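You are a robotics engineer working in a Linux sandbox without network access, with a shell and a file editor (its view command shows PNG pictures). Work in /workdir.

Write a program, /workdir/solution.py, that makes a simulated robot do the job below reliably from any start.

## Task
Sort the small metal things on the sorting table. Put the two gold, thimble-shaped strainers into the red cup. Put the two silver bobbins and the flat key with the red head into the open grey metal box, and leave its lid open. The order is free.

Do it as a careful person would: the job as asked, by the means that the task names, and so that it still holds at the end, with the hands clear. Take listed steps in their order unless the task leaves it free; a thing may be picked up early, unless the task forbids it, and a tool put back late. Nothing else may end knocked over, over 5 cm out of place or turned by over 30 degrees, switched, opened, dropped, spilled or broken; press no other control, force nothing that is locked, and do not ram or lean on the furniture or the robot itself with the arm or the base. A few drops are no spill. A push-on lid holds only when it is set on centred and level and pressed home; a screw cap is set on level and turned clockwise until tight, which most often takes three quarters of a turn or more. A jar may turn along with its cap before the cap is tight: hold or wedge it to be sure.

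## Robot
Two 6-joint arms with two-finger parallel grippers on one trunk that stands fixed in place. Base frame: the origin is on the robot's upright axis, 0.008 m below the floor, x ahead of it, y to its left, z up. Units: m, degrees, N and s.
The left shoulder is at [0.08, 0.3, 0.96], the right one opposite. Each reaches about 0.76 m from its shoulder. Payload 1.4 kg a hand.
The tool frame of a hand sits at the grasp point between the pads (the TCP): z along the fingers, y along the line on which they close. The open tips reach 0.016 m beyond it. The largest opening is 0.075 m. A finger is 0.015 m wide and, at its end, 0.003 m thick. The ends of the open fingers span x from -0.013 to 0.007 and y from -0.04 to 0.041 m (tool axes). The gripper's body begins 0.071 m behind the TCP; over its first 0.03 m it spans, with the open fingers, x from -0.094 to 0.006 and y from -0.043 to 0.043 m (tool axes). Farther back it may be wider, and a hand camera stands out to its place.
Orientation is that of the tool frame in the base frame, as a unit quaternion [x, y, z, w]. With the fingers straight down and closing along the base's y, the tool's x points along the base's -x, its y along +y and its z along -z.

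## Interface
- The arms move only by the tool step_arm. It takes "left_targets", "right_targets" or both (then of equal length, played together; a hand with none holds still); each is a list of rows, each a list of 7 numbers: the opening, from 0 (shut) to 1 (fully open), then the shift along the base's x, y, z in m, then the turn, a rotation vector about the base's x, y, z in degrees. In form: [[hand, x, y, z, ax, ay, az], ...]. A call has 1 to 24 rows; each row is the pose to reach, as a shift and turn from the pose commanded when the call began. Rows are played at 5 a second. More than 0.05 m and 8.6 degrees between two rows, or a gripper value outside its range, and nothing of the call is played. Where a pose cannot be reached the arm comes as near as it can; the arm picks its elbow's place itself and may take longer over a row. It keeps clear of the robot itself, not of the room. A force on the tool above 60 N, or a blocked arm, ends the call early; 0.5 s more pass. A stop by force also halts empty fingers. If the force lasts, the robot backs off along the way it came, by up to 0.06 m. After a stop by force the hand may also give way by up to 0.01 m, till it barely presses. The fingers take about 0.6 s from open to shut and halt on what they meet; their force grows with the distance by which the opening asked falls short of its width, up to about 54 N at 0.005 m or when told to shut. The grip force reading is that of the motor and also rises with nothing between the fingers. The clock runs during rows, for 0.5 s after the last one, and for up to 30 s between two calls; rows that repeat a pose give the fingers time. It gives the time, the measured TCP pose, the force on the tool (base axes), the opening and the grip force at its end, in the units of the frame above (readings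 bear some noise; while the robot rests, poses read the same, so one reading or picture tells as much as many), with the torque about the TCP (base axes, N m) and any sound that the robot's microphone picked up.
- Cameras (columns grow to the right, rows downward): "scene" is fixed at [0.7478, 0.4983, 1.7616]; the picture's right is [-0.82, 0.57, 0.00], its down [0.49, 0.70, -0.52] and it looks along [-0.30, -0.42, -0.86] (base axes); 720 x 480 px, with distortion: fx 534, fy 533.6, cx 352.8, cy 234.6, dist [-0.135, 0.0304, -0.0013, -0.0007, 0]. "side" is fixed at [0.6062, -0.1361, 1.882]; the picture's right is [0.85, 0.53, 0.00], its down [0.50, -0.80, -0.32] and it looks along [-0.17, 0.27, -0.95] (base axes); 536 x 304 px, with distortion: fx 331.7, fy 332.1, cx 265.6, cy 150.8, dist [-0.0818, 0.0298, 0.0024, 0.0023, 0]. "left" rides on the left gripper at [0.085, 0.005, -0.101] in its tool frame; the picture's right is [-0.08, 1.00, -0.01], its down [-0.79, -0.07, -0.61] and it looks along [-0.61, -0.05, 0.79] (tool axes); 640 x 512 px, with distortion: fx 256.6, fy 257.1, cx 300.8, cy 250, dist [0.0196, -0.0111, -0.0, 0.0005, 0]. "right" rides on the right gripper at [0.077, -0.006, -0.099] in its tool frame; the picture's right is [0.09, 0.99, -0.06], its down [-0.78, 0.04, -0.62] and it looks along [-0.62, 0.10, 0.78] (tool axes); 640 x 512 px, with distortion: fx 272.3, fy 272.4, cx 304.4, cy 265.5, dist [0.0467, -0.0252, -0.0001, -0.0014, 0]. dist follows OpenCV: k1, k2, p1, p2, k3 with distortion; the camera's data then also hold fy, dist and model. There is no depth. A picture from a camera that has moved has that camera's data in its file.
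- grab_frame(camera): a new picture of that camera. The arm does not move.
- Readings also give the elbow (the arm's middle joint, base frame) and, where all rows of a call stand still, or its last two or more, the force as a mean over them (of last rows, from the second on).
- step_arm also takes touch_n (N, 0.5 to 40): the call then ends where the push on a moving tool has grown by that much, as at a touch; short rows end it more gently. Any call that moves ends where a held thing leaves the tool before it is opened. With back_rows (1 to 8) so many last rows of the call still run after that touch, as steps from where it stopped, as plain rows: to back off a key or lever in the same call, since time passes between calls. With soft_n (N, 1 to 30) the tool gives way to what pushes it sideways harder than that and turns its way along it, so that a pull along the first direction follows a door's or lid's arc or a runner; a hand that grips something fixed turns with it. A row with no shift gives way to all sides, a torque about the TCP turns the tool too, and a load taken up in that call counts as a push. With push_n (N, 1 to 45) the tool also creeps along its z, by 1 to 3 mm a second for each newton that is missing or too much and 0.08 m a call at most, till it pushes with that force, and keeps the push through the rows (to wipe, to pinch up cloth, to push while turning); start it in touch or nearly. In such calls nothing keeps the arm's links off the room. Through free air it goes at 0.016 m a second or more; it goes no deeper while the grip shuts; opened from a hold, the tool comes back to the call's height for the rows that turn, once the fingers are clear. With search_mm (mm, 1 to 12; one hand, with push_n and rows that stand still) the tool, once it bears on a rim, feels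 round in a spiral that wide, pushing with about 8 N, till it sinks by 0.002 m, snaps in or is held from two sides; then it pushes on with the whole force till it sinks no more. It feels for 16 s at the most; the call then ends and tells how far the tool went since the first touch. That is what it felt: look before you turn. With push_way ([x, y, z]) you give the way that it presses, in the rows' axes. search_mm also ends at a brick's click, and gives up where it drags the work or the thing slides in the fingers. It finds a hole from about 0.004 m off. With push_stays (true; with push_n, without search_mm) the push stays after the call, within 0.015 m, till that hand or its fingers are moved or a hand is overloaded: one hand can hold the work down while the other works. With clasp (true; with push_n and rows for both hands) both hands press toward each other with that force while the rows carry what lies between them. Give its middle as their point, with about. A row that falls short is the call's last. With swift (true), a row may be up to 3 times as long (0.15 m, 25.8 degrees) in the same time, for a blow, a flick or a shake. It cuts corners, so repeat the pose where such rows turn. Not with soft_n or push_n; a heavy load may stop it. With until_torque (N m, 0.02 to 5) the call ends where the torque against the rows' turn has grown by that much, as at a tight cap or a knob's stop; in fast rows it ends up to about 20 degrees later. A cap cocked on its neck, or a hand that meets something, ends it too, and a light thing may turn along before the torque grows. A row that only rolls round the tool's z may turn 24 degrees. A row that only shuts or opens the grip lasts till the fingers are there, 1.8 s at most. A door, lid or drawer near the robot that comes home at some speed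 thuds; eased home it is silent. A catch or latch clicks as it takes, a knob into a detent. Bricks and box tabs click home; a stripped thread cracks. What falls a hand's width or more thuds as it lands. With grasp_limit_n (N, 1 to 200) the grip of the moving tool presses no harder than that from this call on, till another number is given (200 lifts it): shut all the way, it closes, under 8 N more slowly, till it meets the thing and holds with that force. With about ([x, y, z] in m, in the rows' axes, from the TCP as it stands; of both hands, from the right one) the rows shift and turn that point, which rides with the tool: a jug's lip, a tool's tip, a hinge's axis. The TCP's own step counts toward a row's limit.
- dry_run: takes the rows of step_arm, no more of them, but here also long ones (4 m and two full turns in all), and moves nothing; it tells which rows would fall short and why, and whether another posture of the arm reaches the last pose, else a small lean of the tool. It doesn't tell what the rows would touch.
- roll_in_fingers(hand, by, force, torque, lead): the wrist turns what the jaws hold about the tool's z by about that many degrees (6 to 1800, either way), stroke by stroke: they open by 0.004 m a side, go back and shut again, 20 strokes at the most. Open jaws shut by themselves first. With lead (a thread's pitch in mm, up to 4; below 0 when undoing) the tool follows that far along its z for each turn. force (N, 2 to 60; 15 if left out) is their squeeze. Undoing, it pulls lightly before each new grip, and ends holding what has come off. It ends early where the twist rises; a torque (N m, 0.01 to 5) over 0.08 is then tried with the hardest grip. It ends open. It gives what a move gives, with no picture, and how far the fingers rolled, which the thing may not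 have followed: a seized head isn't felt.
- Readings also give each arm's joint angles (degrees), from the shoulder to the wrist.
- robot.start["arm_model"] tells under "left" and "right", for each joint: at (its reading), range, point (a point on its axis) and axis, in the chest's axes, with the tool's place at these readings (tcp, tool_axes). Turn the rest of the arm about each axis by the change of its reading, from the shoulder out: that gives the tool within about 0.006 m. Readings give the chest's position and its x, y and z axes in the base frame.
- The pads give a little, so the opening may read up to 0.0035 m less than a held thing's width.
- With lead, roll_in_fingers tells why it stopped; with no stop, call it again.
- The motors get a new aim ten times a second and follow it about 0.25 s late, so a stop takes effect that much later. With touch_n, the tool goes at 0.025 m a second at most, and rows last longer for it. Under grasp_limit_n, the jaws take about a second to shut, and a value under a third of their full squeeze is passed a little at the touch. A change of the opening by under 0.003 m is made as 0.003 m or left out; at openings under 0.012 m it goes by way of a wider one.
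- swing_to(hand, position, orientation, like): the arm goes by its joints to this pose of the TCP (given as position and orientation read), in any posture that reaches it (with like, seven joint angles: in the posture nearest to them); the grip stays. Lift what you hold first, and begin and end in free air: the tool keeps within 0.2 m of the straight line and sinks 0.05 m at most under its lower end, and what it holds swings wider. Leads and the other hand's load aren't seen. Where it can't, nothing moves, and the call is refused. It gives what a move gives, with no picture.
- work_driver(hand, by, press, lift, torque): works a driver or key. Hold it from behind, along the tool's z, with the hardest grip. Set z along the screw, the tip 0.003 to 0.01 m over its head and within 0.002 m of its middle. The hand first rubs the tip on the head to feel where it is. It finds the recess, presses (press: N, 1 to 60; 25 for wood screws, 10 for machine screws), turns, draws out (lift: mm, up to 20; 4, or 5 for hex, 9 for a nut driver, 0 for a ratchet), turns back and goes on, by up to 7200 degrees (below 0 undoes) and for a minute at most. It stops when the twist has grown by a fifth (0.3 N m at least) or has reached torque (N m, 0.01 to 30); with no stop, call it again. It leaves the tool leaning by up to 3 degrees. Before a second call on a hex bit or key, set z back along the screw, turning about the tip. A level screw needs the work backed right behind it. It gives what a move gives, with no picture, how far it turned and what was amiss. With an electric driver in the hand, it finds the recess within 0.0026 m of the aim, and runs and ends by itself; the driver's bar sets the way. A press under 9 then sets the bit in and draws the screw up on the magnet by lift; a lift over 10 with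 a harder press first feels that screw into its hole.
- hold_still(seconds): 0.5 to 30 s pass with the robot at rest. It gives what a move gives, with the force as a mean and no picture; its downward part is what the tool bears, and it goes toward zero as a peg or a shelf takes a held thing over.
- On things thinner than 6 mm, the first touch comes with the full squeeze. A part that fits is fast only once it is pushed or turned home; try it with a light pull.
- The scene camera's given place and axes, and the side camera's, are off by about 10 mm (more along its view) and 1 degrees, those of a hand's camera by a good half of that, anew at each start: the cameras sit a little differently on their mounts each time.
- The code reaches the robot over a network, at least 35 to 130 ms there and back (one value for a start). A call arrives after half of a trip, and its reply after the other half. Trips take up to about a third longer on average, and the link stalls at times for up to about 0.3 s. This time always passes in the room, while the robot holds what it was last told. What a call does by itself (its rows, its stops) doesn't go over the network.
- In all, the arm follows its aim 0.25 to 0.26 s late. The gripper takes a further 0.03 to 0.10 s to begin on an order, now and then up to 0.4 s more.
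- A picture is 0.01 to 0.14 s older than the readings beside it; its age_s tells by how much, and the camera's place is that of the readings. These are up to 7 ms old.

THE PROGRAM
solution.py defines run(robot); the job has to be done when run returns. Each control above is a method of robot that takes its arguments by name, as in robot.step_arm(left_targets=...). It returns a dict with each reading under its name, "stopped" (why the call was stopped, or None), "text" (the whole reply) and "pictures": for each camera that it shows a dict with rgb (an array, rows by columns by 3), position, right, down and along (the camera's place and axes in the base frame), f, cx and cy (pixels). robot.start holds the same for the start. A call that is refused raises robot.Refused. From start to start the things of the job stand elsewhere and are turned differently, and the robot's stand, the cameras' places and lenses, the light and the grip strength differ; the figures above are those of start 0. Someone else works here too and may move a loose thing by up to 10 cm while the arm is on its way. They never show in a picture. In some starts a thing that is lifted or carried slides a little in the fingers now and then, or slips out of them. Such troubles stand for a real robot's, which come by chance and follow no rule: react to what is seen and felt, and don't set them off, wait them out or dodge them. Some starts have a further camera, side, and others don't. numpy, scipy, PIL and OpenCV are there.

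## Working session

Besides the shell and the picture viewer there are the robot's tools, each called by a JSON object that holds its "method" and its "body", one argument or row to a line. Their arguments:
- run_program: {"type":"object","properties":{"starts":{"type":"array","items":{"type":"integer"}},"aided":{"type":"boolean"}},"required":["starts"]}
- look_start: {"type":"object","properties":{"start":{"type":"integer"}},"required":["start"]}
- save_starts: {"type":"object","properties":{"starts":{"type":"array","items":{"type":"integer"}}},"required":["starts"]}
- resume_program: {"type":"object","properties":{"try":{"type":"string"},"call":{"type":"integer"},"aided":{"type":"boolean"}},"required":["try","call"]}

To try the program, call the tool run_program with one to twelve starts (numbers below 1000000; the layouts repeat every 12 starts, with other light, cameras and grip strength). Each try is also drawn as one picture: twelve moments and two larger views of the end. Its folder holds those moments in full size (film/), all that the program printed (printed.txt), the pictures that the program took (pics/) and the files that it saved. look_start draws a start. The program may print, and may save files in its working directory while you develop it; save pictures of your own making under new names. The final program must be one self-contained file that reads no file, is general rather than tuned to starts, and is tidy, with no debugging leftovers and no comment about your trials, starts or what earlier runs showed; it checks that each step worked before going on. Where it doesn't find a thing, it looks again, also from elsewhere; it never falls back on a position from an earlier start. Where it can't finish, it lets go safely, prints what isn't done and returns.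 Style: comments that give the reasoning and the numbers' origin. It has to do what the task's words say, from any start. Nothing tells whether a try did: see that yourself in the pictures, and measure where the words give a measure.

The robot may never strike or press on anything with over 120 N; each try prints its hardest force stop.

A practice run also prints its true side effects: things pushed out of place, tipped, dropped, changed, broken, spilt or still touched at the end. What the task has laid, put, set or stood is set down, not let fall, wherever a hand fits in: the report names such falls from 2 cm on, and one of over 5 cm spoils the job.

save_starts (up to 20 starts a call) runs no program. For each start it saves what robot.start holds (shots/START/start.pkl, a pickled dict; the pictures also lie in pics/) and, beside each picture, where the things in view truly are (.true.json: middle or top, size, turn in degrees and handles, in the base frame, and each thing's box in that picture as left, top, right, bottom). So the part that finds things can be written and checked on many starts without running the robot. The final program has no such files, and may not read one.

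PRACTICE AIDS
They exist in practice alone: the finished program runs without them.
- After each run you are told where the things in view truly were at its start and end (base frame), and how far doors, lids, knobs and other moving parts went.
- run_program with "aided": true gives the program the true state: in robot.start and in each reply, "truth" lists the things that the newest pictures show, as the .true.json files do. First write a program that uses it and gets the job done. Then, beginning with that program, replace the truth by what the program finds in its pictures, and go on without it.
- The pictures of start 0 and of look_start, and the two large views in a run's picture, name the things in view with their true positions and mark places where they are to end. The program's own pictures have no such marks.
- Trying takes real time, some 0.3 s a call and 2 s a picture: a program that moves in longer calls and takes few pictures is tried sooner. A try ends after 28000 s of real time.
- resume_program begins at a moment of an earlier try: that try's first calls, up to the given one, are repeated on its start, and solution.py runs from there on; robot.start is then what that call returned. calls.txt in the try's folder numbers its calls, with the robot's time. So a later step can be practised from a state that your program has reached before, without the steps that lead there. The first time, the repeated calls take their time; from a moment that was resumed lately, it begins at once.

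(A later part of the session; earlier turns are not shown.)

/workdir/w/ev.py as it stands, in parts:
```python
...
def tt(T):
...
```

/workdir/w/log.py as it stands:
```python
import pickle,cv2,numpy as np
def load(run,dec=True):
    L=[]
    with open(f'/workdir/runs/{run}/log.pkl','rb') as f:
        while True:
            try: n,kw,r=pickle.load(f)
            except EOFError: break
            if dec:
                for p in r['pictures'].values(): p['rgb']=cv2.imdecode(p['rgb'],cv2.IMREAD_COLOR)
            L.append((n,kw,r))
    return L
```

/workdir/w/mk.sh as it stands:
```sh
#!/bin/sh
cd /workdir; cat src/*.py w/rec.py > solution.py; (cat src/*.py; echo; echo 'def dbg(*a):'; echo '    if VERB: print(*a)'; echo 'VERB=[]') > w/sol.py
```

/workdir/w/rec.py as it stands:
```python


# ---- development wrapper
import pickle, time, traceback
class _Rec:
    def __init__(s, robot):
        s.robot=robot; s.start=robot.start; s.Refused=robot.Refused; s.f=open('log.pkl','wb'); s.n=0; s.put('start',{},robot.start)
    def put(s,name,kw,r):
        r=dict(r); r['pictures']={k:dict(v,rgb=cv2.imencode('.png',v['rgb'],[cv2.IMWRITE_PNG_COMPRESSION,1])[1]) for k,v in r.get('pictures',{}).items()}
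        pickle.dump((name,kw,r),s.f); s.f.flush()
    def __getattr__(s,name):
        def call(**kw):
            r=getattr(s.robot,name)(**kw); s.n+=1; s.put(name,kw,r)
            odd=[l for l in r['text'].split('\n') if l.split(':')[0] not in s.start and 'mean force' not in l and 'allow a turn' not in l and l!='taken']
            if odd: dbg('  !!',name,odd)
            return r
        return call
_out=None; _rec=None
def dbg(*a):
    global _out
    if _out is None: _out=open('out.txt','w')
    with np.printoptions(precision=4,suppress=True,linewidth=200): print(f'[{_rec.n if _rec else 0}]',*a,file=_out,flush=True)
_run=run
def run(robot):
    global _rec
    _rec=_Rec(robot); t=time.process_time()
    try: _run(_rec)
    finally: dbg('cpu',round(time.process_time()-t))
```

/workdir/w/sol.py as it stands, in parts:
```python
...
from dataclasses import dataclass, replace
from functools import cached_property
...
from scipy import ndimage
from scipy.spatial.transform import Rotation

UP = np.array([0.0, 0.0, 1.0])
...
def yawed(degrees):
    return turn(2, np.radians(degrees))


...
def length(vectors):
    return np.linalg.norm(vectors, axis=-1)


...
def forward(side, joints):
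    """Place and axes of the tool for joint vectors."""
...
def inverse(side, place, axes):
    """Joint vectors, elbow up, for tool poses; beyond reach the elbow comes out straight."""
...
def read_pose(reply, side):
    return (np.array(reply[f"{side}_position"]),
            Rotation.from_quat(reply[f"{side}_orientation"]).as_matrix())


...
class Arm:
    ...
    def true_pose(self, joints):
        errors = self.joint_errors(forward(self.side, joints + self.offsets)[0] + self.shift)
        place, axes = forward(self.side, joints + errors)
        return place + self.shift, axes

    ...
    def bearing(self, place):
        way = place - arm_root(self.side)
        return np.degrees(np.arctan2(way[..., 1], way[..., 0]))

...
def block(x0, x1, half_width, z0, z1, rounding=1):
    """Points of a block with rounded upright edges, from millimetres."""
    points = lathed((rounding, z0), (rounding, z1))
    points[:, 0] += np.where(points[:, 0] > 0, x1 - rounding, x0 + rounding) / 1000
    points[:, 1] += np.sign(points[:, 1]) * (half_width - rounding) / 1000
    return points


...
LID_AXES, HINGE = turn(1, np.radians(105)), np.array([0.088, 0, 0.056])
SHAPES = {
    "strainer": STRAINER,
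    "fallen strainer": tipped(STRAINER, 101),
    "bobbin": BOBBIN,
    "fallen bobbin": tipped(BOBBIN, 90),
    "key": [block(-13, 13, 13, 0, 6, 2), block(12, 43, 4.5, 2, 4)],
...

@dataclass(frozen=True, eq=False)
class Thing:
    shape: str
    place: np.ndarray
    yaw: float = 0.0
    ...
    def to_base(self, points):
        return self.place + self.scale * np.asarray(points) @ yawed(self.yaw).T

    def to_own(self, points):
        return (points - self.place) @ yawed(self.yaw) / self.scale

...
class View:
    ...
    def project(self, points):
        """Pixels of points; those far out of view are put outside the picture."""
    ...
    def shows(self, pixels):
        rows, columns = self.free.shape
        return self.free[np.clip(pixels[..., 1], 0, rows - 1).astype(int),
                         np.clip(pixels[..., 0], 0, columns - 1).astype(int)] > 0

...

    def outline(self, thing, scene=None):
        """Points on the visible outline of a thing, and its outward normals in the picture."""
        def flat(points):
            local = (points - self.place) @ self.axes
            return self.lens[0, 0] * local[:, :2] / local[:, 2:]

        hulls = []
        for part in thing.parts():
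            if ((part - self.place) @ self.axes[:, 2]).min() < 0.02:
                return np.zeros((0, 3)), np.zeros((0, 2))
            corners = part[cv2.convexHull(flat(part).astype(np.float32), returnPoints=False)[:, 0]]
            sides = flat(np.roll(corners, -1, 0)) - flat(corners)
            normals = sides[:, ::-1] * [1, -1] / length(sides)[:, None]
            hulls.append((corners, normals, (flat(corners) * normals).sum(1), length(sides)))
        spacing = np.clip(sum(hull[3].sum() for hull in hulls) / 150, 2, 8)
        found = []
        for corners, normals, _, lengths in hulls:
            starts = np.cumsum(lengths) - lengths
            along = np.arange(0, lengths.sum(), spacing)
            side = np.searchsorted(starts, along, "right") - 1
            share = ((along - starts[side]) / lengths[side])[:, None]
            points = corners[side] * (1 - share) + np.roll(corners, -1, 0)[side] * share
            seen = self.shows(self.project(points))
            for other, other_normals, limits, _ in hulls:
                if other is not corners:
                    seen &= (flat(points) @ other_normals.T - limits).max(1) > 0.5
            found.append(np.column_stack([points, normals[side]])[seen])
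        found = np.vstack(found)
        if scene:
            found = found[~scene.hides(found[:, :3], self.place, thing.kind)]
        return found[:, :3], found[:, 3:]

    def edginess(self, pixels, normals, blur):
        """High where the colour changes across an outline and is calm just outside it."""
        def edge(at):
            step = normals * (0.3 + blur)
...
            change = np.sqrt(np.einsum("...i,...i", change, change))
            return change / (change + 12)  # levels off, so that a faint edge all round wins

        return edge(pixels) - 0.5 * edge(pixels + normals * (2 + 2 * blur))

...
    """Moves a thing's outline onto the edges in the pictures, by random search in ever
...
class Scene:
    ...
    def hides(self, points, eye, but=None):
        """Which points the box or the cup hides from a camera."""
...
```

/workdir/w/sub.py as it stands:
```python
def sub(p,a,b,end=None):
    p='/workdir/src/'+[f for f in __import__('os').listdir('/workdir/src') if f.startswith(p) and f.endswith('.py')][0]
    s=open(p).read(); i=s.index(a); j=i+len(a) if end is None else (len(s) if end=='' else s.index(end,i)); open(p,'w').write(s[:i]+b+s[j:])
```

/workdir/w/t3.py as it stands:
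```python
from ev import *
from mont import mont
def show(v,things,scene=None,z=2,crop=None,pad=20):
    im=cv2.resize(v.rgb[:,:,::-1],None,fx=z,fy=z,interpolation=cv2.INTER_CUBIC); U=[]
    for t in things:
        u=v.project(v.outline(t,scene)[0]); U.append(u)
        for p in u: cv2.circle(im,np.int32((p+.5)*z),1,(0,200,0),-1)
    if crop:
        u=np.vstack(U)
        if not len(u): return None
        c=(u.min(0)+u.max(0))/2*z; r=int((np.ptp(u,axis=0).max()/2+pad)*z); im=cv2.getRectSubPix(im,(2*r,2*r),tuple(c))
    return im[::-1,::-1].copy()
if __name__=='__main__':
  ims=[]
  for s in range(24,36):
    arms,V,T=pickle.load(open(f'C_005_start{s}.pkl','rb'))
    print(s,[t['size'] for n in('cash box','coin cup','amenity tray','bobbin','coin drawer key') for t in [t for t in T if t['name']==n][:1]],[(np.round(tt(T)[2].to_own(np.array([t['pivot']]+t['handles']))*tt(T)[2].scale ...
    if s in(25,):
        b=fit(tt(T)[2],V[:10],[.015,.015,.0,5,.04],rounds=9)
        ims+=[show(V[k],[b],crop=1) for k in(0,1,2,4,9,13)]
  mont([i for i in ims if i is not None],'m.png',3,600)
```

```bash
cd /workdir/w && cat > held.py <<'EOF'
from ev import *
from log import load
import glob
# where the held thing truly is in the estimated tool frame, call by call
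for run in sys.argv[1:]:
    L=load(run,False); arms=pickle.load(open(f'C_{run}.pkl','rb'))[0]; print(run); prev={}; ref=None; n=0
    for k,(nm,kw,r) in enumerate(L):
        if nm!='step_arm': continue
        h='left' if 'left_targets' in kw else 'right'; q=inverse(h,*read_pose(r,h)); p,R=arms[h].true_pose(q); dq=np.degrees(q-prev.get(h,q)); prev[h]=q
        if kw[h+'_targets'][-1][0]>0 or r[h+'_finger_gap']<.005: ref=None; continue
        t=min(r['truth'],key=lambda t:length(t['centre']-p)); d=(t['centre']-p)@R
        if length(d)>.04: continue
        if ref is None: ref=d; n+=1
        if n>3: break
        print(k,h[0],t['name'][:6],(R@(d-ref))@yawed(arms[h].bearing(p))*1000,'dq',np.clip(dq,-9,9),'elb',round(np.degrees(q[2])),r[h+'_joint angles'][3],'fk',round(length(forward(h,q)[0]-read_pose(r,h)[0])*1000,1))
EOF
python held.py 008_start26 008_start30
```

```text
008_start26
82 l inlet  [0. 0. 0.] dq [-0.1  0.1  0.6 -1.3  0.2 -0. ] elb 104 103.7 fk 0.0
83 l inlet  [-0.7 -1.2 -1.8] dq [ 0.2 -4.4 -9.   9.  -0.3  0.1] elb 94 94.4 fk 0.0
84 l inlet  [-7.7 -7.   1.8] dq [ 9.   9.  -9.   9.   0.2 -0. ] elb 31 30.7 fk 0.0
86 l inlet  [-8.7 -6.8  1. ] dq [ 0.5  2.  -2.2  0.4 -0.   0.1] elb 29 29.0 fk 0.0
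87 l inlet  [-2.9 -3.2  1.9] dq [-0.3 -1.8  9.  -9.  -0.4  0.2] elb 45 44.8 fk 0.0
88 l inlet  [-3.8 -3.5  2.3] dq [ 0.1  0.1  0.3 -1.1  0.  -0. ] elb 45 45.2 fk 0.0
89 l inlet  [-2.8 -3.5  1.2] dq [ 0.2 -0.1  1.6 -1.4 -0.1  0.1] elb 47 46.6 fk 0.0
101 r inlet  [0. 0. 0.] dq [-0.   0.   0.2 -0.1  0.1 -0.1] elb 123 122.6 fk 0.0
102 r inlet  [-0.4 -0.6 -1.4] dq [ 0.1 -5.9 -9.   9.  -0.1 -0. ] elb 112 112.3 fk 0.0
103 r inlet  [-0.4 -1.9  2.6] dq [ 6.9  9.  -9.   9.   0.1  0.4] elb 31 30.8 fk 0.0
105 r inlet  [-1.  -2.2  1.2] dq [ 0.8  0.3 -0.5  2.2 -0.1 -0.1] elb 30 29.8 fk 0.0
107 r inlet  [-0.8 -2.1  2.1] dq [-0.   0.  -0.7  0.5  0.  -0.1] elb 30 29.5 fk 0.0
108 r inlet  [-1.2 -0.5  1.8] dq [ 0.   5.3 -1.4 -0.7 -0.2 -0.3] elb 28 27.8 fk 0.0
109 r inlet  [ 0.3 -0.9  1.6] dq [-0.  -1.5  7.8 -5.   0.2  0. ] elb 36 35.8 fk 0.0
137 l bobbin [0. 0. 0.] dq [ 0.1 -0.   0.  -0.   0.  -0.3] elb 112 111.5 fk 0.0
138 l bobbin [ 0.5  0.6 -1.3] dq [ 0.1 -3.4 -9.   9.  -0.   0.1] elb 100 99.5 fk 0.0
139 l bobbin [1.  3.  1.6] dq [-4.4  9.  -9.   9.   1.8 -4.3] elb 62 61.4 fk 0.0
141 l bobbin [0.5 2.5 2.5] dq [ 0.1  0.2  0.2 -0.1 -0.1  0. ] elb 62 61.7 fk 0.0
142 l bobbin [0.3 3.9 2.4] dq [-0.1  0.7  9.  -9.  -0.   0.1] elb 75 74.5 fk 0.0
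143 l bobbin [1.  3.1 1.7] dq [ 0.   0.2  1.7 -2.4 -0.3  0.1] elb 76 76.3 fk 0.0
008_start30
61 r inlet  [0. 0. 0.] dq [ 0.   0.1  0.1  0.1 -0.   0.4] elb 105 105.0 fk 0.0
62 r inlet  [-1.   0.4 -0.7] dq [-0.  -4.7 -8.7  9.   0.1 -0.1] elb 96 96.2 fk 0.0
63 r inlet  [-0.5  0.6  2.8] dq [-9.   9.  -9.   9.   0.1 -0.3] elb 32 31.4 fk 0.0
65 r inlet  [ 1.8 -0.7 -0. ] dq [ 0.   3.2 -5.8  2.9 -0.2  0.1] elb 26 26.2 fk 0.0
66 r inlet  [-0.3  0.9  4.6] dq [-0.4  1.3  9.  -6.9  0.6  0.1] elb 35 34.8 fk 0.0
67 r inlet  [-0.4  0.2  4.2] dq [ 0.1  0.7 -0.3 -0.3 -0.1 -0.1] elb 34 34.5 fk 0.0
78 r inlet  [0. 0. 0.] dq [-0.1  0.2  0.1 -0.3  0.3  0. ] elb 133 133.0 fk 0.0
79 r inlet  [-2.  -0.4  0.1] dq [ 0.  -7.6 -9.   9.  -0.1 -0. ] elb 123 123.1 fk 0.0
80 r inlet  [ 0.6 -3.6  2.4] dq [ 7.4  9.  -9.   9.   0.1 -0.4] elb 27 28.2 fk 0.0
82 r inlet  [-0.8 -3.4  2.9] dq [ 0.4 -0.   3.9 -0.4 -0.   0.3] elb 31 31.8 fk 0.0
83 r inlet  [-1.1 -2.7  5.9] dq [-0.   0.   5.2 -4.8  0.1  0.3] elb 37 36.6 fk 0.0
84 r inlet  [-0.9 -2.8  6.1] dq [-0.  -0.4  3.4 -3.3 -0.  -0. ] elb 40 39.8 fk 0.0
96 l bobbin [0. 0. 0.] dq [-0.1  0.   0.  -0.1 -0.1  0. ] elb 109 109.3 fk 0.0
97 l bobbin [-1.  -0.4 -2.1] dq [ 0.  -4.1 -9.   9.   0.3 -0. ] elb 98 98.3 fk 0.0
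98 l bobbin [-1.4 -2.   2.4] dq [ 0.9  9.  -9.   9.   1.2 -3.4] elb 49 48.7 fk 0.0
100 l bobbin [-1.2 -1.9  2.9] dq [ 0.4  8.  -9.   5.1  0.3 -0.2] elb 36 35.7 fk 0.0
101 l bobbin [ 0.1 -0.   2.1] dq [-0.3 -2.2  9.  -9.  -0.  -0.3] elb 53 52.4 fk 0.0
102 l bobbin [ 0.9 -1.8  1.7] dq [ 0.2 -0.2  2.6 -2.9 -0.4  0.1] elb 55 55.1 fk 0.0
```

```bash
cd /workdir/w && python - <<'EOF'
from sub import sub
sub('d','    def outline','''    def outline(self, thing, scene=None):
        """Points on the visible outline of a thing, and its outward normals in the picture."""
        eye = thing.to_own(self.place)
        cones = [silhouette(hull, eye) for hull in hulls(thing.shape)]
        ends, normals = (np.concatenate(each) for each in zip(*cones))
        owners = np.repeat(np.arange(len(cones)), [len(cone[1]) for cone in cones])
        # The points are spaced evenly as the camera sees them.
        distances = length(ends)
        spans = length(np.diff(ends / distances[..., None], axis=1))[:, 0] * self.lens[0, 0]
        starts = np.cumsum(spans) - spans
        along = np.arange(0, spans.sum(), np.clip(spans.sum() / 150, 2, 8))
        edge = np.searchsorted(starts, along, "right") - 1
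        share = (along - starts[edge]) / spans[edge]
        weights = np.column_stack([1 - share, share]) / distances[edge]
        rays = (ends[edge] * weights[..., None]).sum(1) / weights.sum(1, keepdims=True)
        points = thing.to_base(eye + rays)
        seen = self.shows(self.project(points))
        if thing.kind != "box":  # whose rims show against the rest of it
            for number, (_, sides) in enumerate(cones):
                outside = (rays @ sides.T).max(1, initial=0) > 0.002 * length(rays)
                seen &= outside | (owners[edge] == number)
        if scene:
            seen[seen] = ~scene.hides(points[seen], self.place, thing.kind)
        normals = (normals[edge][seen] @ yawed(thing.yaw).T @ self.axes)[:, :2]
        return points[seen], normals / length(normals)[:, None]

''','    def edginess')
sub('c','''

@dataclass(frozen=True, eq=False)
class Thing''','''

@cache
def hulls(shape):
    return [ConvexHull(part) for part in SHAPES[shape]]


def silhouette(hull, eye):
    """The edges between the faces of a hull that an eye sees and those that it does not: their
    ends, from the eye, and the outward normals of the planes through them and the eye."""
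    facing = hull.equations[:, :3] @ eye + hull.equations[:, 3] > 0
    face, corner = np.nonzero(facing[:, None] & ~facing[hull.neighbors])
    ends = hull.points[hull.simplices[face[:, None], (corner[:, None] + [1, 2]) % 3]] - eye
    normals = np.cross(ends[:, 0], ends[:, 1])
    normals *= np.sign(normals @ (eye - hull.points.mean(0)))[:, None]
    return ends, normals / length(normals)[:, None]


@dataclass(frozen=True, eq=False)
class Thing''')
sub('a','import cached_property','import cache, cached_property')
sub('a','from scipy.spatial.transform','from scipy.spatial import ConvexHull\nfrom scipy.spatial.transform')
EOF
sh mk.sh; cat > shp3.py <<'EOF'
from t3 import *
def make(P):
    f,b,w,h,ins,z0,r,l0,l1,lw,lz0,lz1,lins=P
    rim=block(-f,b,w,h-1,h,r); lrim=block(-l0,l1,lw,lz0,lz0+1,r)
    return [np.vstack([block(-f+ins,b-ins,w-ins,z0,z0+.1,r),rim]),rim,
            np.vstack([lrim,block(-l0+lins,l1-lins,lw-lins,lz1-.1,lz1,r)])@LID_AXES.T+HINGE]
P=np.array(eval(sys.argv[1]),float); D=[]
for run in '006_start25 008_start24 008_start26 008_start30 008_start32 008_start35'.split():
    arms,V,T=pickle.load(open(f'C_{run}.pkl','rb')); b=[replace(t,place=t.place-.003*UP) for t in tt(T) if t.kind=='box'][0]
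    S=[v for v in V if length(v.place-b.place)<.33 and v.k<226 and len(v.outline(b)[0])>70]
    D+=[[b,v] for v in S[::len(S)//9+1]]
    if len(sys.argv)>2: print([t['size'] for t in T if t['name']=='cash box'])
print(len(D))
for it in range(7):
    SHAPES['box']=make(P); hulls.cache_clear()
    F=[fit(d[0],[d[1]],[.002,.002,.002,1,0],None,6,300) for d in D]
    sc_=lambda:np.mean([fit(t,[d[1]],[0]*5,None,1,0).match for t,d in zip(F,D)])
    print(P,round(sc_(),3),np.percentile([f.match*100 for f in F],[0,10,50,90]),np.mean([d[0].to_own(f.place) for f,d in zip(F,D)],0)*1000,flush=True)
    st=(1.5,1.5,1,1,.5,.5,.5)[it]
    for j in range(len(P)):
        R=[]
        for k in range(-4,5):
            Q=P.copy(); Q[j]+=k*st
            if Q[6]<1: continue
            SHAPES['box']=make(Q); hulls.cache_clear(); R.append((sc_(),-abs(k),k))
        P[j]+=max(R)[2]*st
print(P)
EOF
export OMP_NUM_THREADS=1 OPENBLAS_NUM_THREADS=1; python shp3.py '[80,85,125,52,4,0,6,165,0,125,0,24,3]' v > o1 2>&1 &  python shp3.py '[78,82,124,52,2,2,6,163,8,125,2,26,4]' > o2 2>&1; wait; cat o1 o2
```

```text
[[0.233, 0.157, 0.049]]
[[0.249, 0.167, 0.053]]
[[0.25, 0.168, 0.053]]
[[0.247, 0.166, 0.052]]
[[0.27, 0.181, 0.057]]
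[[0.259, 0.174, 0.055]]
35
[ 80.  85. 125.  52.   4.   0.   6. 165.   0. 125.   0.  24.   3.] 0.329 [20.8 27.2 33.3 38.6] [-0.9  0.4 -0.6]
[ 80.  85. 125.  52.   4.   0.   6. 165.   0. 125.   0.  24.   3.] 0.329 [20.8 27.2 33.3 38.6] [-0.9  0.4 -0.6]
[ 80.  85. 125.  52.   4.   0.   6. 165.   0. 125.   0.  24.   3.] 0.329 [20.8 27.2 33.3 38.6] [-0.9  0.4 -0.6]
[ 80.  85. 125.  52.   4.   1.   5. 165.   0. 125.   1.  23.   3.] 0.331 [17.2 27.6 33.5 39.6] [-0.9  0.3 -0.5]
[ 80.  85. 125.  52.   4.   1.   7. 165.   0. 125.   1.  23.   4.] 0.339 [20.9 27.9 33.9 40.1] [-1.2  0.3 -0.6]
[ 80.   85.  125.   52.    4.    1.    7.  165.    0.  125.    1.5  22.5   3. ] 0.338 [20.5 27.5 34.3 40.1] [-1.2  0.4 -0.5]
[ 80.   85.  125.   52.    4.    1.    7.  165.    0.  125.    2.   23.5   3. ] 0.34 [21.4 28.4 34.9 39.8] [-1.4  0.4 -0.5]
[ 80.   85.  125.   52.    4.    1.    7.  165.    0.  125.    2.   23.5   3. ]
35
[ 78.  82. 124.  52.   2.   2.   6. 163.   8. 125.   2.  26.   4.] 0.29 [21.3 22.6 30.3 33.4] [-1.1 -0.   0.3]
[ 78.   82.  124.   52.    2.    2.    6.  163.    6.5 125.    2.   24.5   5.5] 0.297 [20.7 23.3 29.6 35. ] [-1.1 -0.1  0.3]
[ 78.   82.  124.   52.    2.    2.    6.  163.    6.5 125.    2.   24.5   5.5] 0.297 [20.7 23.3 29.6 35. ] [-1.1 -0.1  0.3]
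[ 78.   82.  124.   52.    2.    2.    6.  163.    6.5 125.    2.   24.5   5.5] 0.297 [20.7 23.3 29.6 35. ] [-1.1 -0.1  0.3]
[ 78.   82.  124.   52.    2.    2.    6.  163.    6.5 125.    2.   24.5   5.5] 0.297 [20.7 23.3 29.6 35. ] [-1.1 -0.1  0.3]
[ 78.   82.  124.   52.    2.    2.    6.  163.    6.5 125.    2.   25.    5.5] 0.299 [21.6 24.  29.9 34.8] [-1.2  0.   0.4]
[ 78.   82.  124.   52.    2.    2.    6.  164.    6.5 125.    2.   24.5   5.5] 0.298 [21.  23.2 30.9 35.1] [-0.9 -0.1  0.4]
[ 78.   82.  124.   52.    2.    2.    6.  164.    6.5 125.    2.   25.    5.5]
```

```bash
cd /workdir && wc -l src/*.py w/rec.py && cat w/mk.sh && cat src/a_base.py src/b_arm.py src/c_shapes.py
```

```text
  118 src/a_base.py
   65 src/b_arm.py
  101 src/c_shapes.py
  146 src/d_views.py
   98 src/e_calib.py
  260 src/f_scene.py
  144 src/g_plan.py
   95 src/h_hand.py
  271 src/i_job.py
   28 w/rec.py
 1326 total
#!/bin/sh
cd /workdir; cat src/*.py w/rec.py > solution.py; (cat src/*.py; echo; echo 'def dbg(*a):'; echo '    if VERB: print(*a)'; echo 'VERB=[]') > w/sol.py
"""Sorts two strainers into the red cup, and two bobbins and a key into the open box.

The arms read their pose some degrees wrong and the hand cameras sit some millimetres off their
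data, which is too much for things of 25 mm. So the hands first look round the table, and these
errors are solved for from the pictures. Things are then found by colour and contrast, and placed
by fitting their outlines. Each one is measured again from close by just before it is gripped, its
vessel likewise, and grips and paths are chosen against a model of what stands on the table.

Lengths are in metres and angles in degrees, but for joint vectors, which are in radians.
"""
from collections import Counter
from contextlib import suppress
from copy import copy
from dataclasses import dataclass, replace
from functools import cache, cached_property
from itertools import combinations, cycle

import cv2
import numpy as np
from scipy import ndimage
from scipy.spatial import ConvexHull
from scipy.spatial.transform import Rotation

UP = np.array([0.0, 0.0, 1.0])


class Setback(Exception):
    """A step did not work; the hands have to get clear and look again."""


class Slip(Setback):
    """What a hand carried has left its fingers."""


def turn(axis, angle):
    """Rotation matrices about x, y or z (axis 0, 1 or 2) for an array of angles in radians."""
    angle = np.asarray(angle, float)
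    i, j = (axis + 1) % 3, (axis + 2) % 3
    matrix = np.zeros(angle.shape + (3, 3))
    matrix[..., axis, axis] = 1
    matrix[..., i, i] = matrix[..., j, j] = np.cos(angle)
    matrix[..., j, i] = np.sin(angle)
    matrix[..., i, j] = -np.sin(angle)
    return matrix


def yawed(degrees):
    return turn(2, np.radians(degrees))


def grid(*axes):
    """All combinations of the given values, one to a row."""
    return np.stack(np.meshgrid(*axes, indexing="ij"), -1).reshape(-1, len(axes)).astype(float)


def steps(reach, step):
    count = round(reach / step)
    return np.arange(-count, count + 1) * step


def length(vectors):
    return np.linalg.norm(vectors, axis=-1)


# ------------------------------------------------------------------------------------- the arms

SIDE = {"left": 1.0, "right": -1.0}
# Link measures, taken from the joints' points in robot.start["arm_model"].
SHOULDER_OUT, UPPER_ARM, FOREARM, WRIST = 0.02, 0.264, 0.2523, 0.074
STRAIGHT_ELBOW = np.radians(13.76)
WRIST_TO_TCP = np.array([0.044, 0.0, 0.1663])
# The joints' ranges less 4 degrees for settling; the elbow keeps a bend, as it is hard to steer
# when straight, and the arm stays in front of the robot.
JOINT_LOW = np.radians([-80, -30, 28, -84, -70, -112])
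JOINT_HIGH = np.radians([80, 114, 160, 84, 70, 112])


def arm_root(side):
    return np.array([0.06, 0.3 * SIDE[side], 0.96])


def tool_axes(heading, tilt, lean=0.0):
    """Fingers down and swung forward by tilt toward heading; lean slants their closing line."""
    down = np.diag([-1.0, 1.0, -1.0])
    return yawed(heading) @ turn(0, np.radians(lean)) @ turn(1, -np.radians(tilt)) @ down


def forward(side, joints):
    """Place and axes of the tool for joint vectors."""
    swing, shoulder, elbow, wrist, sway, roll = np.moveaxis(joints, -1, 0)
    plane = turn(2, swing)
    pitch = shoulder + elbow + wrist
    place = arm_root(side) + SHOULDER_OUT * plane[..., 0]
    for angle, link in ((shoulder, UPPER_ARM), (shoulder + elbow - STRAIGHT_ELBOW, FOREARM),
                        (pitch, WRIST)):
        place = place + link * (plane @ turn(1, angle))[..., 2]
    axes = plane @ turn(1, pitch) @ turn(0, -sway) @ turn(2, roll)
    return place + axes @ WRIST_TO_TCP, axes


def inverse(side, place, axes):
    """Joint vectors, elbow up, for tool poses; beyond reach the elbow comes out straight."""
    wrist = place - axes @ WRIST_TO_TCP - arm_root(side)
    swing = np.arctan2(wrist[..., 1], wrist[..., 0])
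    local = turn(2, -swing) @ axes
    sway = np.arcsin(np.clip(local[..., 1, 2], -1, 1))
    roll = np.arctan2(local[..., 1, 0], local[..., 1, 1])
    pitch = np.arctan2(local[..., 0, 2], local[..., 2, 2]) % (2 * np.pi)
    out = length(wrist[..., :2]) - SHOULDER_OUT - WRIST * np.sin(pitch)
    up = wrist[..., 2] - WRIST * np.cos(pitch)
    cosine = (out ** 2 + up ** 2 - UPPER_ARM ** 2 - FOREARM ** 2) / (2 * UPPER_ARM * FOREARM)
    bend = np.arccos(np.clip(cosine, -1, 1))
    shoulder = np.arctan2(out, up) - np.arctan2(FOREARM * np.sin(bend),
                                                UPPER_ARM + FOREARM * np.cos(bend))
    elbow = bend + STRAIGHT_ELBOW
    return np.stack([swing, shoulder, elbow, pitch - shoulder - elbow, sway, roll], -1)


def read_pose(reply, side):
    return (np.array(reply[f"{side}_position"]),
            Rotation.from_quat(reply[f"{side}_orientation"]).as_matrix())


def camera_axes(picture):
    return Rotation.from_matrix(
        np.column_stack([picture["right"], picture["down"], picture["along"]])).as_matrix()


class Arm:
    """Where an arm's tool and camera truly are for given joint readings."""

    def __init__(self, side, start):
        self.side = side
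        place, axes = read_pose(start, side)
        self.mount_place = (start["pictures"][side]["position"] - place) @ axes
        self.mount_axes = axes.T @ camera_axes(start["pictures"][side])
        self.fingers_seen = np.zeros(3)  # where the camera sees the TCP, going by its own data
        self.white = np.ones(3)
        self.set_errors(np.zeros(16))

    def set_errors(self, errors):
        """Six joint offsets, sag, a shift of the whole arm, and turn and shift of the camera."""
        self.offsets = errors[:6]
        self.sag = np.radians(1.35) + errors[6]  # the shoulder's give for each metre of reach
        # At the rest pose the TCP reads nearly right, in spite of the offsets.
        rest = np.array([0.4, 0.3 * SIDE[self.side], 0.885])
        joints = inverse(self.side, rest, tool_axes(0, 0))
        self.shift = rest - forward(self.side, joints + self.joint_errors(rest))[0] + errors[7:10]
        twist = Rotation.from_rotvec(errors[10:13]).as_matrix()
        self.eye_place = twist @ (self.mount_place - self.fingers_seen) + errors[13:16]
        self.eye_axes = twist @ self.mount_axes

    def joint_errors(self, place):
        reach = length((place - arm_root(self.side))[..., :2])
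        return self.offsets + self.sag * reach[..., None] * np.eye(6)[1]

    def true_pose(self, joints):
        errors = self.joint_errors(forward(self.side, joints + self.offsets)[0] + self.shift)
        place, axes = forward(self.side, joints + errors)
        return place + self.shift, axes

    def joints_for(self, place, axes):
        """Joint readings that give a true pose, and whether they are within range."""
        joints = inverse(self.side, place - self.shift, axes) - self.joint_errors(place)
        return joints, ((joints > JOINT_LOW) & (joints < JOINT_HIGH)).all(-1)

    def eye(self, place, axes):
        return place + axes @ self.eye_place, axes @ self.eye_axes

    def bearing(self, place):
        way = place - arm_root(self.side)
        return np.degrees(np.arctan2(way[..., 1], way[..., 0]))

    def reaching(self, place, axes):
        """Joints for a pose, with the fingers swung outward as far as it takes to reach it."""
        outward = yawed(self.bearing(place))
        swung = outward @ turn(1, -np.radians(np.arange(0, 80, 0.5))) @ outward.T @ axes
        joints, possible = self.joints_for(place, swung)
        if not possible.any():
            raise Setback(f"{place.round(2)} is out of the {self.side} arm's reach")
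        return joints[possible.argmax()]


# ----------------------------------------------------------------------------------- the things


def lathed(*profile):
    """Points of a round convex part, from pairs of radius and height in millimetres."""
    angles = np.arange(32) * np.pi / 16 + 0.01
    return np.concatenate([np.column_stack([r * np.cos(angles), r * np.sin(angles), np.full(32, z)])
                           for r, z in profile]) / 1000


def block(x0, x1, half_width, z0, z1, rounding=1):
    """Points of a block with rounded upright edges, from millimetres."""
    points = lathed((rounding, z0), (rounding, z1))
    points[:, 0] += np.where(points[:, 0] > 0, x1 - rounding, x0 + rounding) / 1000
    points[:, 1] += np.sign(points[:, 1]) * (half_width - rounding) / 1000
    return points


def tipped(parts, degrees):
    """The same thing fallen over toward x, with its middle above the origin."""
    parts = [part @ turn(1, np.radians(degrees)).T for part in parts]
    low, high = np.vstack(parts).min(0), np.vstack(parts).max(0)
    return [part - [(low[0] + high[0]) / 2, 0, low[2]] for part in parts]


# Sections through a finger in the tool frame at its tip, its knee and its root, measured in the
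# hand cameras' pictures; y counts from the pad.
FINGER = np.array([[[6, 0.3, 16], [6, 2.8, 16], [-6.1, 2.8, 16], [-6.1, 0.3, 16]],
                   [[6.4, 0.3, -11.5], [6.4, 7.5, -11.5], [-27.4, 7.5, -11.5], [-27.4, 0.3, -11.5]],
                   [[6, 3, -58], [6, 27.2, -58], [-83, 14, -58], [-83, 8, -58]]]) / 1000
WIDEST = 0.075


def finger_parts(gap):
    return [(FINGER[k:k + 2].reshape(-1, 3) + [0, gap / 2, 0]) * [1, side, 1]
            for side in (1, -1) for k in (0, 1)]


# Things as convex parts about the middle of their foot, at their usual size. The key's blade
# points along x, and so does the box from its lock to its hinge.
STRAINER = [lathed((16, 0), (16, 7.5)), lathed((12.5, 7.5), (10.5, 35.5), (1, 40))]
BOBBIN = [lathed((12.3, 0), (12.3, 1.5)), lathed((5, 0), (5, 14)), lathed((12.3, 12.5), (12.3, 14))]
LID = np.vstack([block(-163, 11, 125, 2, 3, 5), block(-158, 11, 120, 26, 27, 5)])
LID_AXES, HINGE = turn(1, np.radians(105)), np.array([0.088, 0, 0.056])
SHAPES = {
    "strainer": STRAINER,
    "fallen strainer": tipped(STRAINER, 101),
    "bobbin": BOBBIN,
    "fallen bobbin": tipped(BOBBIN, 90),
    "key": [block(-13, 13, 13, 0, 6, 2), block(12, 43, 4.5, 2, 4)],
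    "cup": [lathed((37.5, 0), (45, 50.5))],
    "tray": [np.vstack([block(-63, 63, 98, 0, 1, 12), block(-65, 65, 100, 12, 14, 12)])],
    "box": [np.vstack([block(-78, 78, 119, 0, 1, 5), block(-83, 83, 124, 52, 53, 5)]),
            LID @ LID_AXES.T + HINGE],
    "open fingers": finger_parts(WIDEST),
}


@cache
def hulls(shape):
    return [ConvexHull(part) for part in SHAPES[shape]]


def silhouette(hull, eye):
    """The edges between the faces of a hull that an eye sees and those that it does not: their
    ends, from the eye, and the outward normals of the planes through them and the eye."""
    facing = hull.equations[:, :3] @ eye + hull.equations[:, 3] > 0
    face, corner = np.nonzero(facing[:, None] & ~facing[hull.neighbors])
    ends = hull.points[hull.simplices[face[:, None], (corner[:, None] + [1, 2]) % 3]] - eye
    normals = np.cross(ends[:, 0], ends[:, 1])
    normals *= np.sign(normals @ (eye - hull.points.mean(0)))[:, None]
    return ends, normals / length(normals)[:, None]


@dataclass(frozen=True, eq=False)
class Thing:
    shape: str
    place: np.ndarray
    yaw: float = 0.0
    scale: float = 1.0
    match: float = 0.0  # how well its outline was seen in the pictures

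    @property
    def kind(self):
        return self.shape.removeprefix("fallen ")

    def to_base(self, points):
        return self.place + self.scale * np.asarray(points) @ yawed(self.yaw).T

    def to_own(self, points):
        return (points - self.place) @ yawed(self.yaw) / self.scale

    def parts(self):
        return [self.to_base(part) for part in SHAPES[self.shape]]

    def changed(self, by):
        """Shifted by x, y and z, turned and scaled."""
        return replace(self, place=self.place + by[:3], yaw=self.yaw + by[3],
                       scale=self.scale + by[4])
```

```bash
cd /workdir && cat src/d_views.py src/e_calib.py
```

```text
# --------------------------------------------------------------------------------- the pictures

FINE, MEDIUM, COARSE = 0.7, 3.0, 7.0  # blurs in pixels at which outlines are fitted
# Ranges of hue and saturation once the camera's colour cast is taken out.
COLOURS = {"cup": (-20, 14, 0.5, 1), "key": (-25, 11, 0.2, 1), "tray": (13, 42, 0.18, 1),
           "strainer": (35, 65, 0.35, 1), "box": (200, 250, 0.04, 0.25), "bobbin": (0, 360, 0, 0.22)}


def sample(image, pixels):
    return cv2.remap(image, np.asarray(pixels, np.float32), None, cv2.INTER_LINEAR,
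                     borderMode=cv2.BORDER_REPLICATE)


class View:
    """A hand camera's picture with the pose that it was taken from."""

    def __init__(self, picture, arm, in_front):
        """in_front holds the convex parts, in the tool frame, of the fingers and their load."""
        self.rgb, self.arm, self.in_front, self.blurred = picture["rgb"], arm, in_front, {}
        self.lens = np.array([[picture["f"], 0, picture["cx"]],
                              [0, picture["fy"], picture["cy"]], [0, 0, 1]])
        self.distortion = np.array(picture["dist"], float)
        axes = camera_axes(picture) @ arm.mount_axes.T
        self.joints = inverse(arm.side, picture["position"] - axes @ arm.mount_place, axes)
        self.update_pose()

    def update_pose(self, slack=0.0):
        self.tool = self.arm.true_pose(self.joints + slack)
        self.place, self.axes = self.arm.eye(*self.tool)

    def project(self, points):
        """Pixels of points; those far out of view are put outside the picture."""
        local = (points - self.place) @ self.axes
        depth = np.maximum(local[..., 2], 1e-6)
        x, y = local[..., 0] / depth, local[..., 1] / depth
        k1, k2, p1, p2, _ = self.distortion
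        square = x * x + y * y
        bulge = 1 + square * (k1 + k2 * square) + 2 * (p1 * y + p2 * x)
        pixels = np.stack([x * bulge + p2 * square, y * bulge + p1 * square], -1)
        pixels = pixels * self.lens.diagonal()[:2] + self.lens[:2, 2]
        pixels[square > 2.6] = -99  # beyond the corners, where the lens formula folds back
        return pixels

    @cached_property
    def free(self):
        """Mask of the pixels that the hand itself does not cover."""
        mask = np.zeros(self.rgb.shape[:2], np.uint8)
        place, axes = self.tool
        body = self.project(place + np.array([[0.006, 0, -0.056]]) @ axes.T)
        mask[1:int(body[0, 1]), 1:-1] = 1
        for part in self.in_front:
            hull = cv2.convexHull(self.project(place + part @ axes.T).astype(np.int32))
            cv2.fillConvexPoly(mask, hull, 0)
        return cv2.erode(mask, np.ones((9, 9), np.uint8))

    def shows(self, pixels):
        rows, columns = self.free.shape
        return self.free[np.clip(pixels[..., 1], 0, rows - 1).astype(int),
                         np.clip(pixels[..., 0], 0, columns - 1).astype(int)] > 0

    def lab(self, blur):
        if blur not in self.blurred:
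            lab = cv2.cvtColor(self.rgb.astype(np.float32) / 255, cv2.COLOR_RGB2Lab)
            self.blurred[blur] = cv2.GaussianBlur(lab, (0, 0), blur)
        return self.blurred[blur]

    @cached_property
    def hsv(self):
        return cv2.cvtColor((self.rgb / self.arm.white).astype(np.float32), cv2.COLOR_RGB2HSV)

    def has_colour(self, kind, pixels):
        hue, saturation, _ = np.moveaxis(sample(self.hsv, pixels.round()), -1, 0)
        first, last, least, most = COLOURS[kind]
        return ((hue - first) % 360 <= last - first) & (saturation >= least) & (saturation <= most)

    def outline(self, thing, scene=None):
        """Points on the visible outline of a thing, and its outward normals in the picture."""
        eye = thing.to_own(self.place)
        cones = [silhouette(hull, eye) for hull in hulls(thing.shape)]
        ends, normals = (np.concatenate(each) for each in zip(*cones))
        owners = np.repeat(np.arange(len(cones)), [len(cone[1]) for cone in cones])
        # The points are spaced evenly as the camera sees them.
        distances = length(ends)
        spans = length(np.diff(ends / distances[..., None], axis=1))[:, 0] * self.lens[0, 0]
        starts = np.cumsum(spans) - spans
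        along = np.arange(0, spans.sum(), np.clip(spans.sum() / 150, 2, 8))
        edge = np.searchsorted(starts, along, "right") - 1
        share = (along - starts[edge]) / spans[edge]
        weights = np.column_stack([1 - share, share]) / distances[edge]
        rays = (ends[edge] * weights[..., None]).sum(1) / weights.sum(1, keepdims=True)
        points = thing.to_base(eye + rays)
        seen = self.shows(self.project(points))
        if thing.kind != "box":  # whose rims show against the rest of it
            for number, (_, sides) in enumerate(cones):
                outside = (rays @ sides.T).max(1, initial=0) > 0.002 * length(rays)
                seen &= outside | (owners[edge] == number)
        if scene:
            seen[seen] = ~scene.hides(points[seen], self.place, thing.kind)
        normals = (normals[edge][seen] @ yawed(thing.yaw).T @ self.axes)[:, :2]
        return points[seen], normals / length(normals)[:, None]

    def edginess(self, pixels, normals, blur):
        """High where the colour changes across an outline and is calm just outside it."""
        def edge(at):
            step = normals * (0.3 + blur)
            change = sample(self.lab(blur), at + step) - sample(self.lab(blur), at - step)
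            change = np.sqrt(np.einsum("...i,...i", change, change))
            return change / (change + 12)  # levels off, so that a faint edge all round wins

        return edge(pixels) - 0.5 * edge(pixels + normals * (2 + 2 * blur))

    def evenness(self, thing, scene):
        """How far all that lies some 4 mm outside a thing's outline has one colour, 0 to 1."""
        points, normals = self.outline(thing, scene)
        if not len(points):
            return 0.0
        margin = 3 + self.lens[0, 0] * 0.004 / length(self.place - thing.place)
        colours = sample(self.lab(FINE), [self.project(points) + margin * normals])[0]
        return np.mean(1 / (1 + (length(colours - np.median(colours, 0)) / 12) ** 2))


def fit(thing, views, spread, scene=None, rounds=4, tries=200):
    """Moves a thing's outline onto the edges in the pictures, by random search in ever
    narrower rounds. spread tells how far x, y, z, yaw and scale may be out."""
    chance = np.random.default_rng(0)
    spread = np.array(spread, float)
    for _ in range(rounds):
        shares = np.vstack([np.zeros(5), chance.uniform(-1, 1, (tries, 5))])
        nudged = [thing.changed(nudge) for nudge in np.diag(spread) / 100]
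        total, count = np.zeros(len(shares)), 15  # a scrap of an outline counts for little
        for view in views:
            points, normals = view.outline(thing, scene)
            if len(points) < 15:
                continue
            pixels, own = view.project(points), thing.to_own(points)
            slopes = np.array([view.project(other.to_base(own)) - pixels for other in nudged]) * 100
            reach = length(slopes).mean(1).max()
            blur = FINE if reach < 8 else MEDIUM if reach < 18 or spread[0] < 0.016 else COARSE
            moved = pixels + np.tensordot(shares, slopes, 1)
            total += view.edginess(moved, normals, blur).sum(1)
            count += len(points)
        thing = replace(thing.changed(shares[total.argmax()] * spread), match=total.max() / count)
        spread *= 0.6
    return thing


# ---------------------------------------------------------------------------------- calibration

# How large an arm's errors tend to be, in the order of Arm.set_errors, and the play in its joints.
ERROR_SIZES = np.concatenate([np.radians([0.6, 0.4, 0.5, 3.5, 2, 3, 0.3]), [0.004] * 3,
                              np.radians([0.5] * 3), [0.0007] * 3])
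PLAY = np.radians(0.15)
LOOSE_JOINTS = np.eye(6)[[0, 4, 5]]  # gravity holds the other three against one side of their play


def find_fingers(views):
    """Where a camera sees its own open fingers; in the mean picture only they stay sharp."""
    mean, arm = copy(views[0]), views[0].arm
    mean.rgb = np.mean([view.rgb for view in views], 0)
    mean.place, mean.axes = arm.mount_place, arm.mount_axes
    mean.free = np.zeros(mean.rgb.shape[:2], np.uint8)
    mean.free[1:int(mean.lens[1, 2]) + 65, 1:-1] = 1  # farther down the outline is not modelled
    return fit(Thing("open fingers", np.zeros(3)), [mean], [0.015, 0.015, 0.02, 0, 0],
               rounds=10, tries=1500).place


def colour_cast(views):
    """The middling colour of well-lit pixels, in a room that is mostly white and grey."""
    colours = np.vstack([view.rgb[view.free > 0][::17] for view in views]).astype(float)
    colours = colours[(colours.max(1) < 245) & (colours.min(1) > 60)]
    return np.median(colours / colours.mean(1, keepdims=True), 0)


def features(view):
    """Rays in camera axes, sizes and RootSIFT descriptors of a picture's features."""
    def rays(pixels):
        """A stereographic map: in it things keep their shape when the wide camera turns."""
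        flat = (pixels - [340, 280]) / 600
        square = (flat ** 2).sum(-1, keepdims=True)
        return np.concatenate([2 * flat, 1 - square], -1) / (1 + square)

    canvas = np.stack(np.meshgrid(np.arange(680), np.arange(440)), -1)
    source = view.project(view.place + rays(canvas) @ view.axes.T)
    spots, looks = cv2.SIFT_create(2000, contrastThreshold=0.015).detectAndCompute(
        sample(cv2.cvtColor(view.rgb, cv2.COLOR_RGB2GRAY), source), sample(view.free, source))
    pixels = np.array([spot.pt for spot in spots]) - 0.25  # SIFT's shift from doubling the size
    return (rays(pixels), np.array([spot.size for spot in spots]),
            np.sqrt(looks / looks.sum(1, keepdims=True)))


def shared_features(views):
    """View numbers, rays and a weight for features that are clearly each other's best match."""
    found = [features(view) for view in views]
    numbers, rays, weights = [], [], []
    for (i, one), (j, other) in combinations(enumerate(found), 2):
        alike = one[2] @ other[2].T
        mine, theirs, back = np.arange(len(alike)), alike.argmax(1), alike.argmax(0)
        best = alike[mine, theirs]
        alike[mine, theirs] = 0
        clear = (1 - best < 0.8 ** 2 * (1 - alike.max(1))) & (back[theirs] == mine)  # Lowe's ratio
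        mine, theirs = mine[clear], theirs[clear]
        numbers.append(np.tile([[i], [j]], len(mine)))
        rays.append([one[0][mine], other[0][theirs]])
        weights.append(1 / np.hypot(1, (one[1][mine] + other[1][theirs]) / 10))
    return np.hstack(numbers), np.hstack(rays), np.hstack(weights)


def calibrate(arms, views):
    """Finds the arms' errors as those for which the rays to one feature meet in all pictures.
    Returns how many pairs of rays then meet within a pixel."""
    for arm in arms:
        own = [view for view in views if view.arm is arm]
        arm.fingers_seen, arm.white = find_fingers(own), colour_cast(own)
        arm.set_errors(np.zeros(16))
    for view in views:
        view.update_pose()
    numbers, rays, sharpness = shared_features(views)

    def misses(unknowns):
        """Misses in pixels; the unknowns count in multiples of their usual size."""
        errors, slack = np.split(unknowns, [16 * len(arms)])
        for arm, own in zip(arms, errors.reshape(-1, 16)):
            arm.set_errors(own * ERROR_SIZES)
        for view, own in zip(views, slack.reshape(-1, 3)):
            view.update_pose(PLAY * own @ LOOSE_JOINTS)
        places = np.array([view.place for view in views])[numbers]
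        turned = np.einsum("knij,knj->kni", np.array([view.axes for view in views])[numbers], rays)
        across = np.cross(turned, places[1] - places[0])
        angles = (across[0] * turned[1]).sum(1) / np.hypot(*length(across))
        return angles * views[0].lens[0, 0] * sharpness

    unknowns = np.zeros(16 * len(arms) + 3 * len(views))
    for tolerance in (16, 8, 4, 4, 2, 2, 1, 1, 0.5, 0.5, 0.5):
        # Gauss-Newton steps, ever harder on false matches.
        now = misses(unknowns)
        slopes = np.array([misses(unknowns + nudge) - now
                           for nudge in np.eye(len(unknowns)) / 1000]) * 1000
        weighted = slopes * (tolerance / (tolerance ** 2 + now ** 2)) ** 2
        unknowns -= np.linalg.solve(weighted @ slopes.T + np.eye(len(unknowns)),
                                    weighted @ now + unknowns)
    calibrate.cov = np.linalg.inv(weighted @ slopes.T + np.eye(len(unknowns))); calibrate.n=len(now) #DEV
    return (np.abs(misses(unknowns)) < 1).sum()
```

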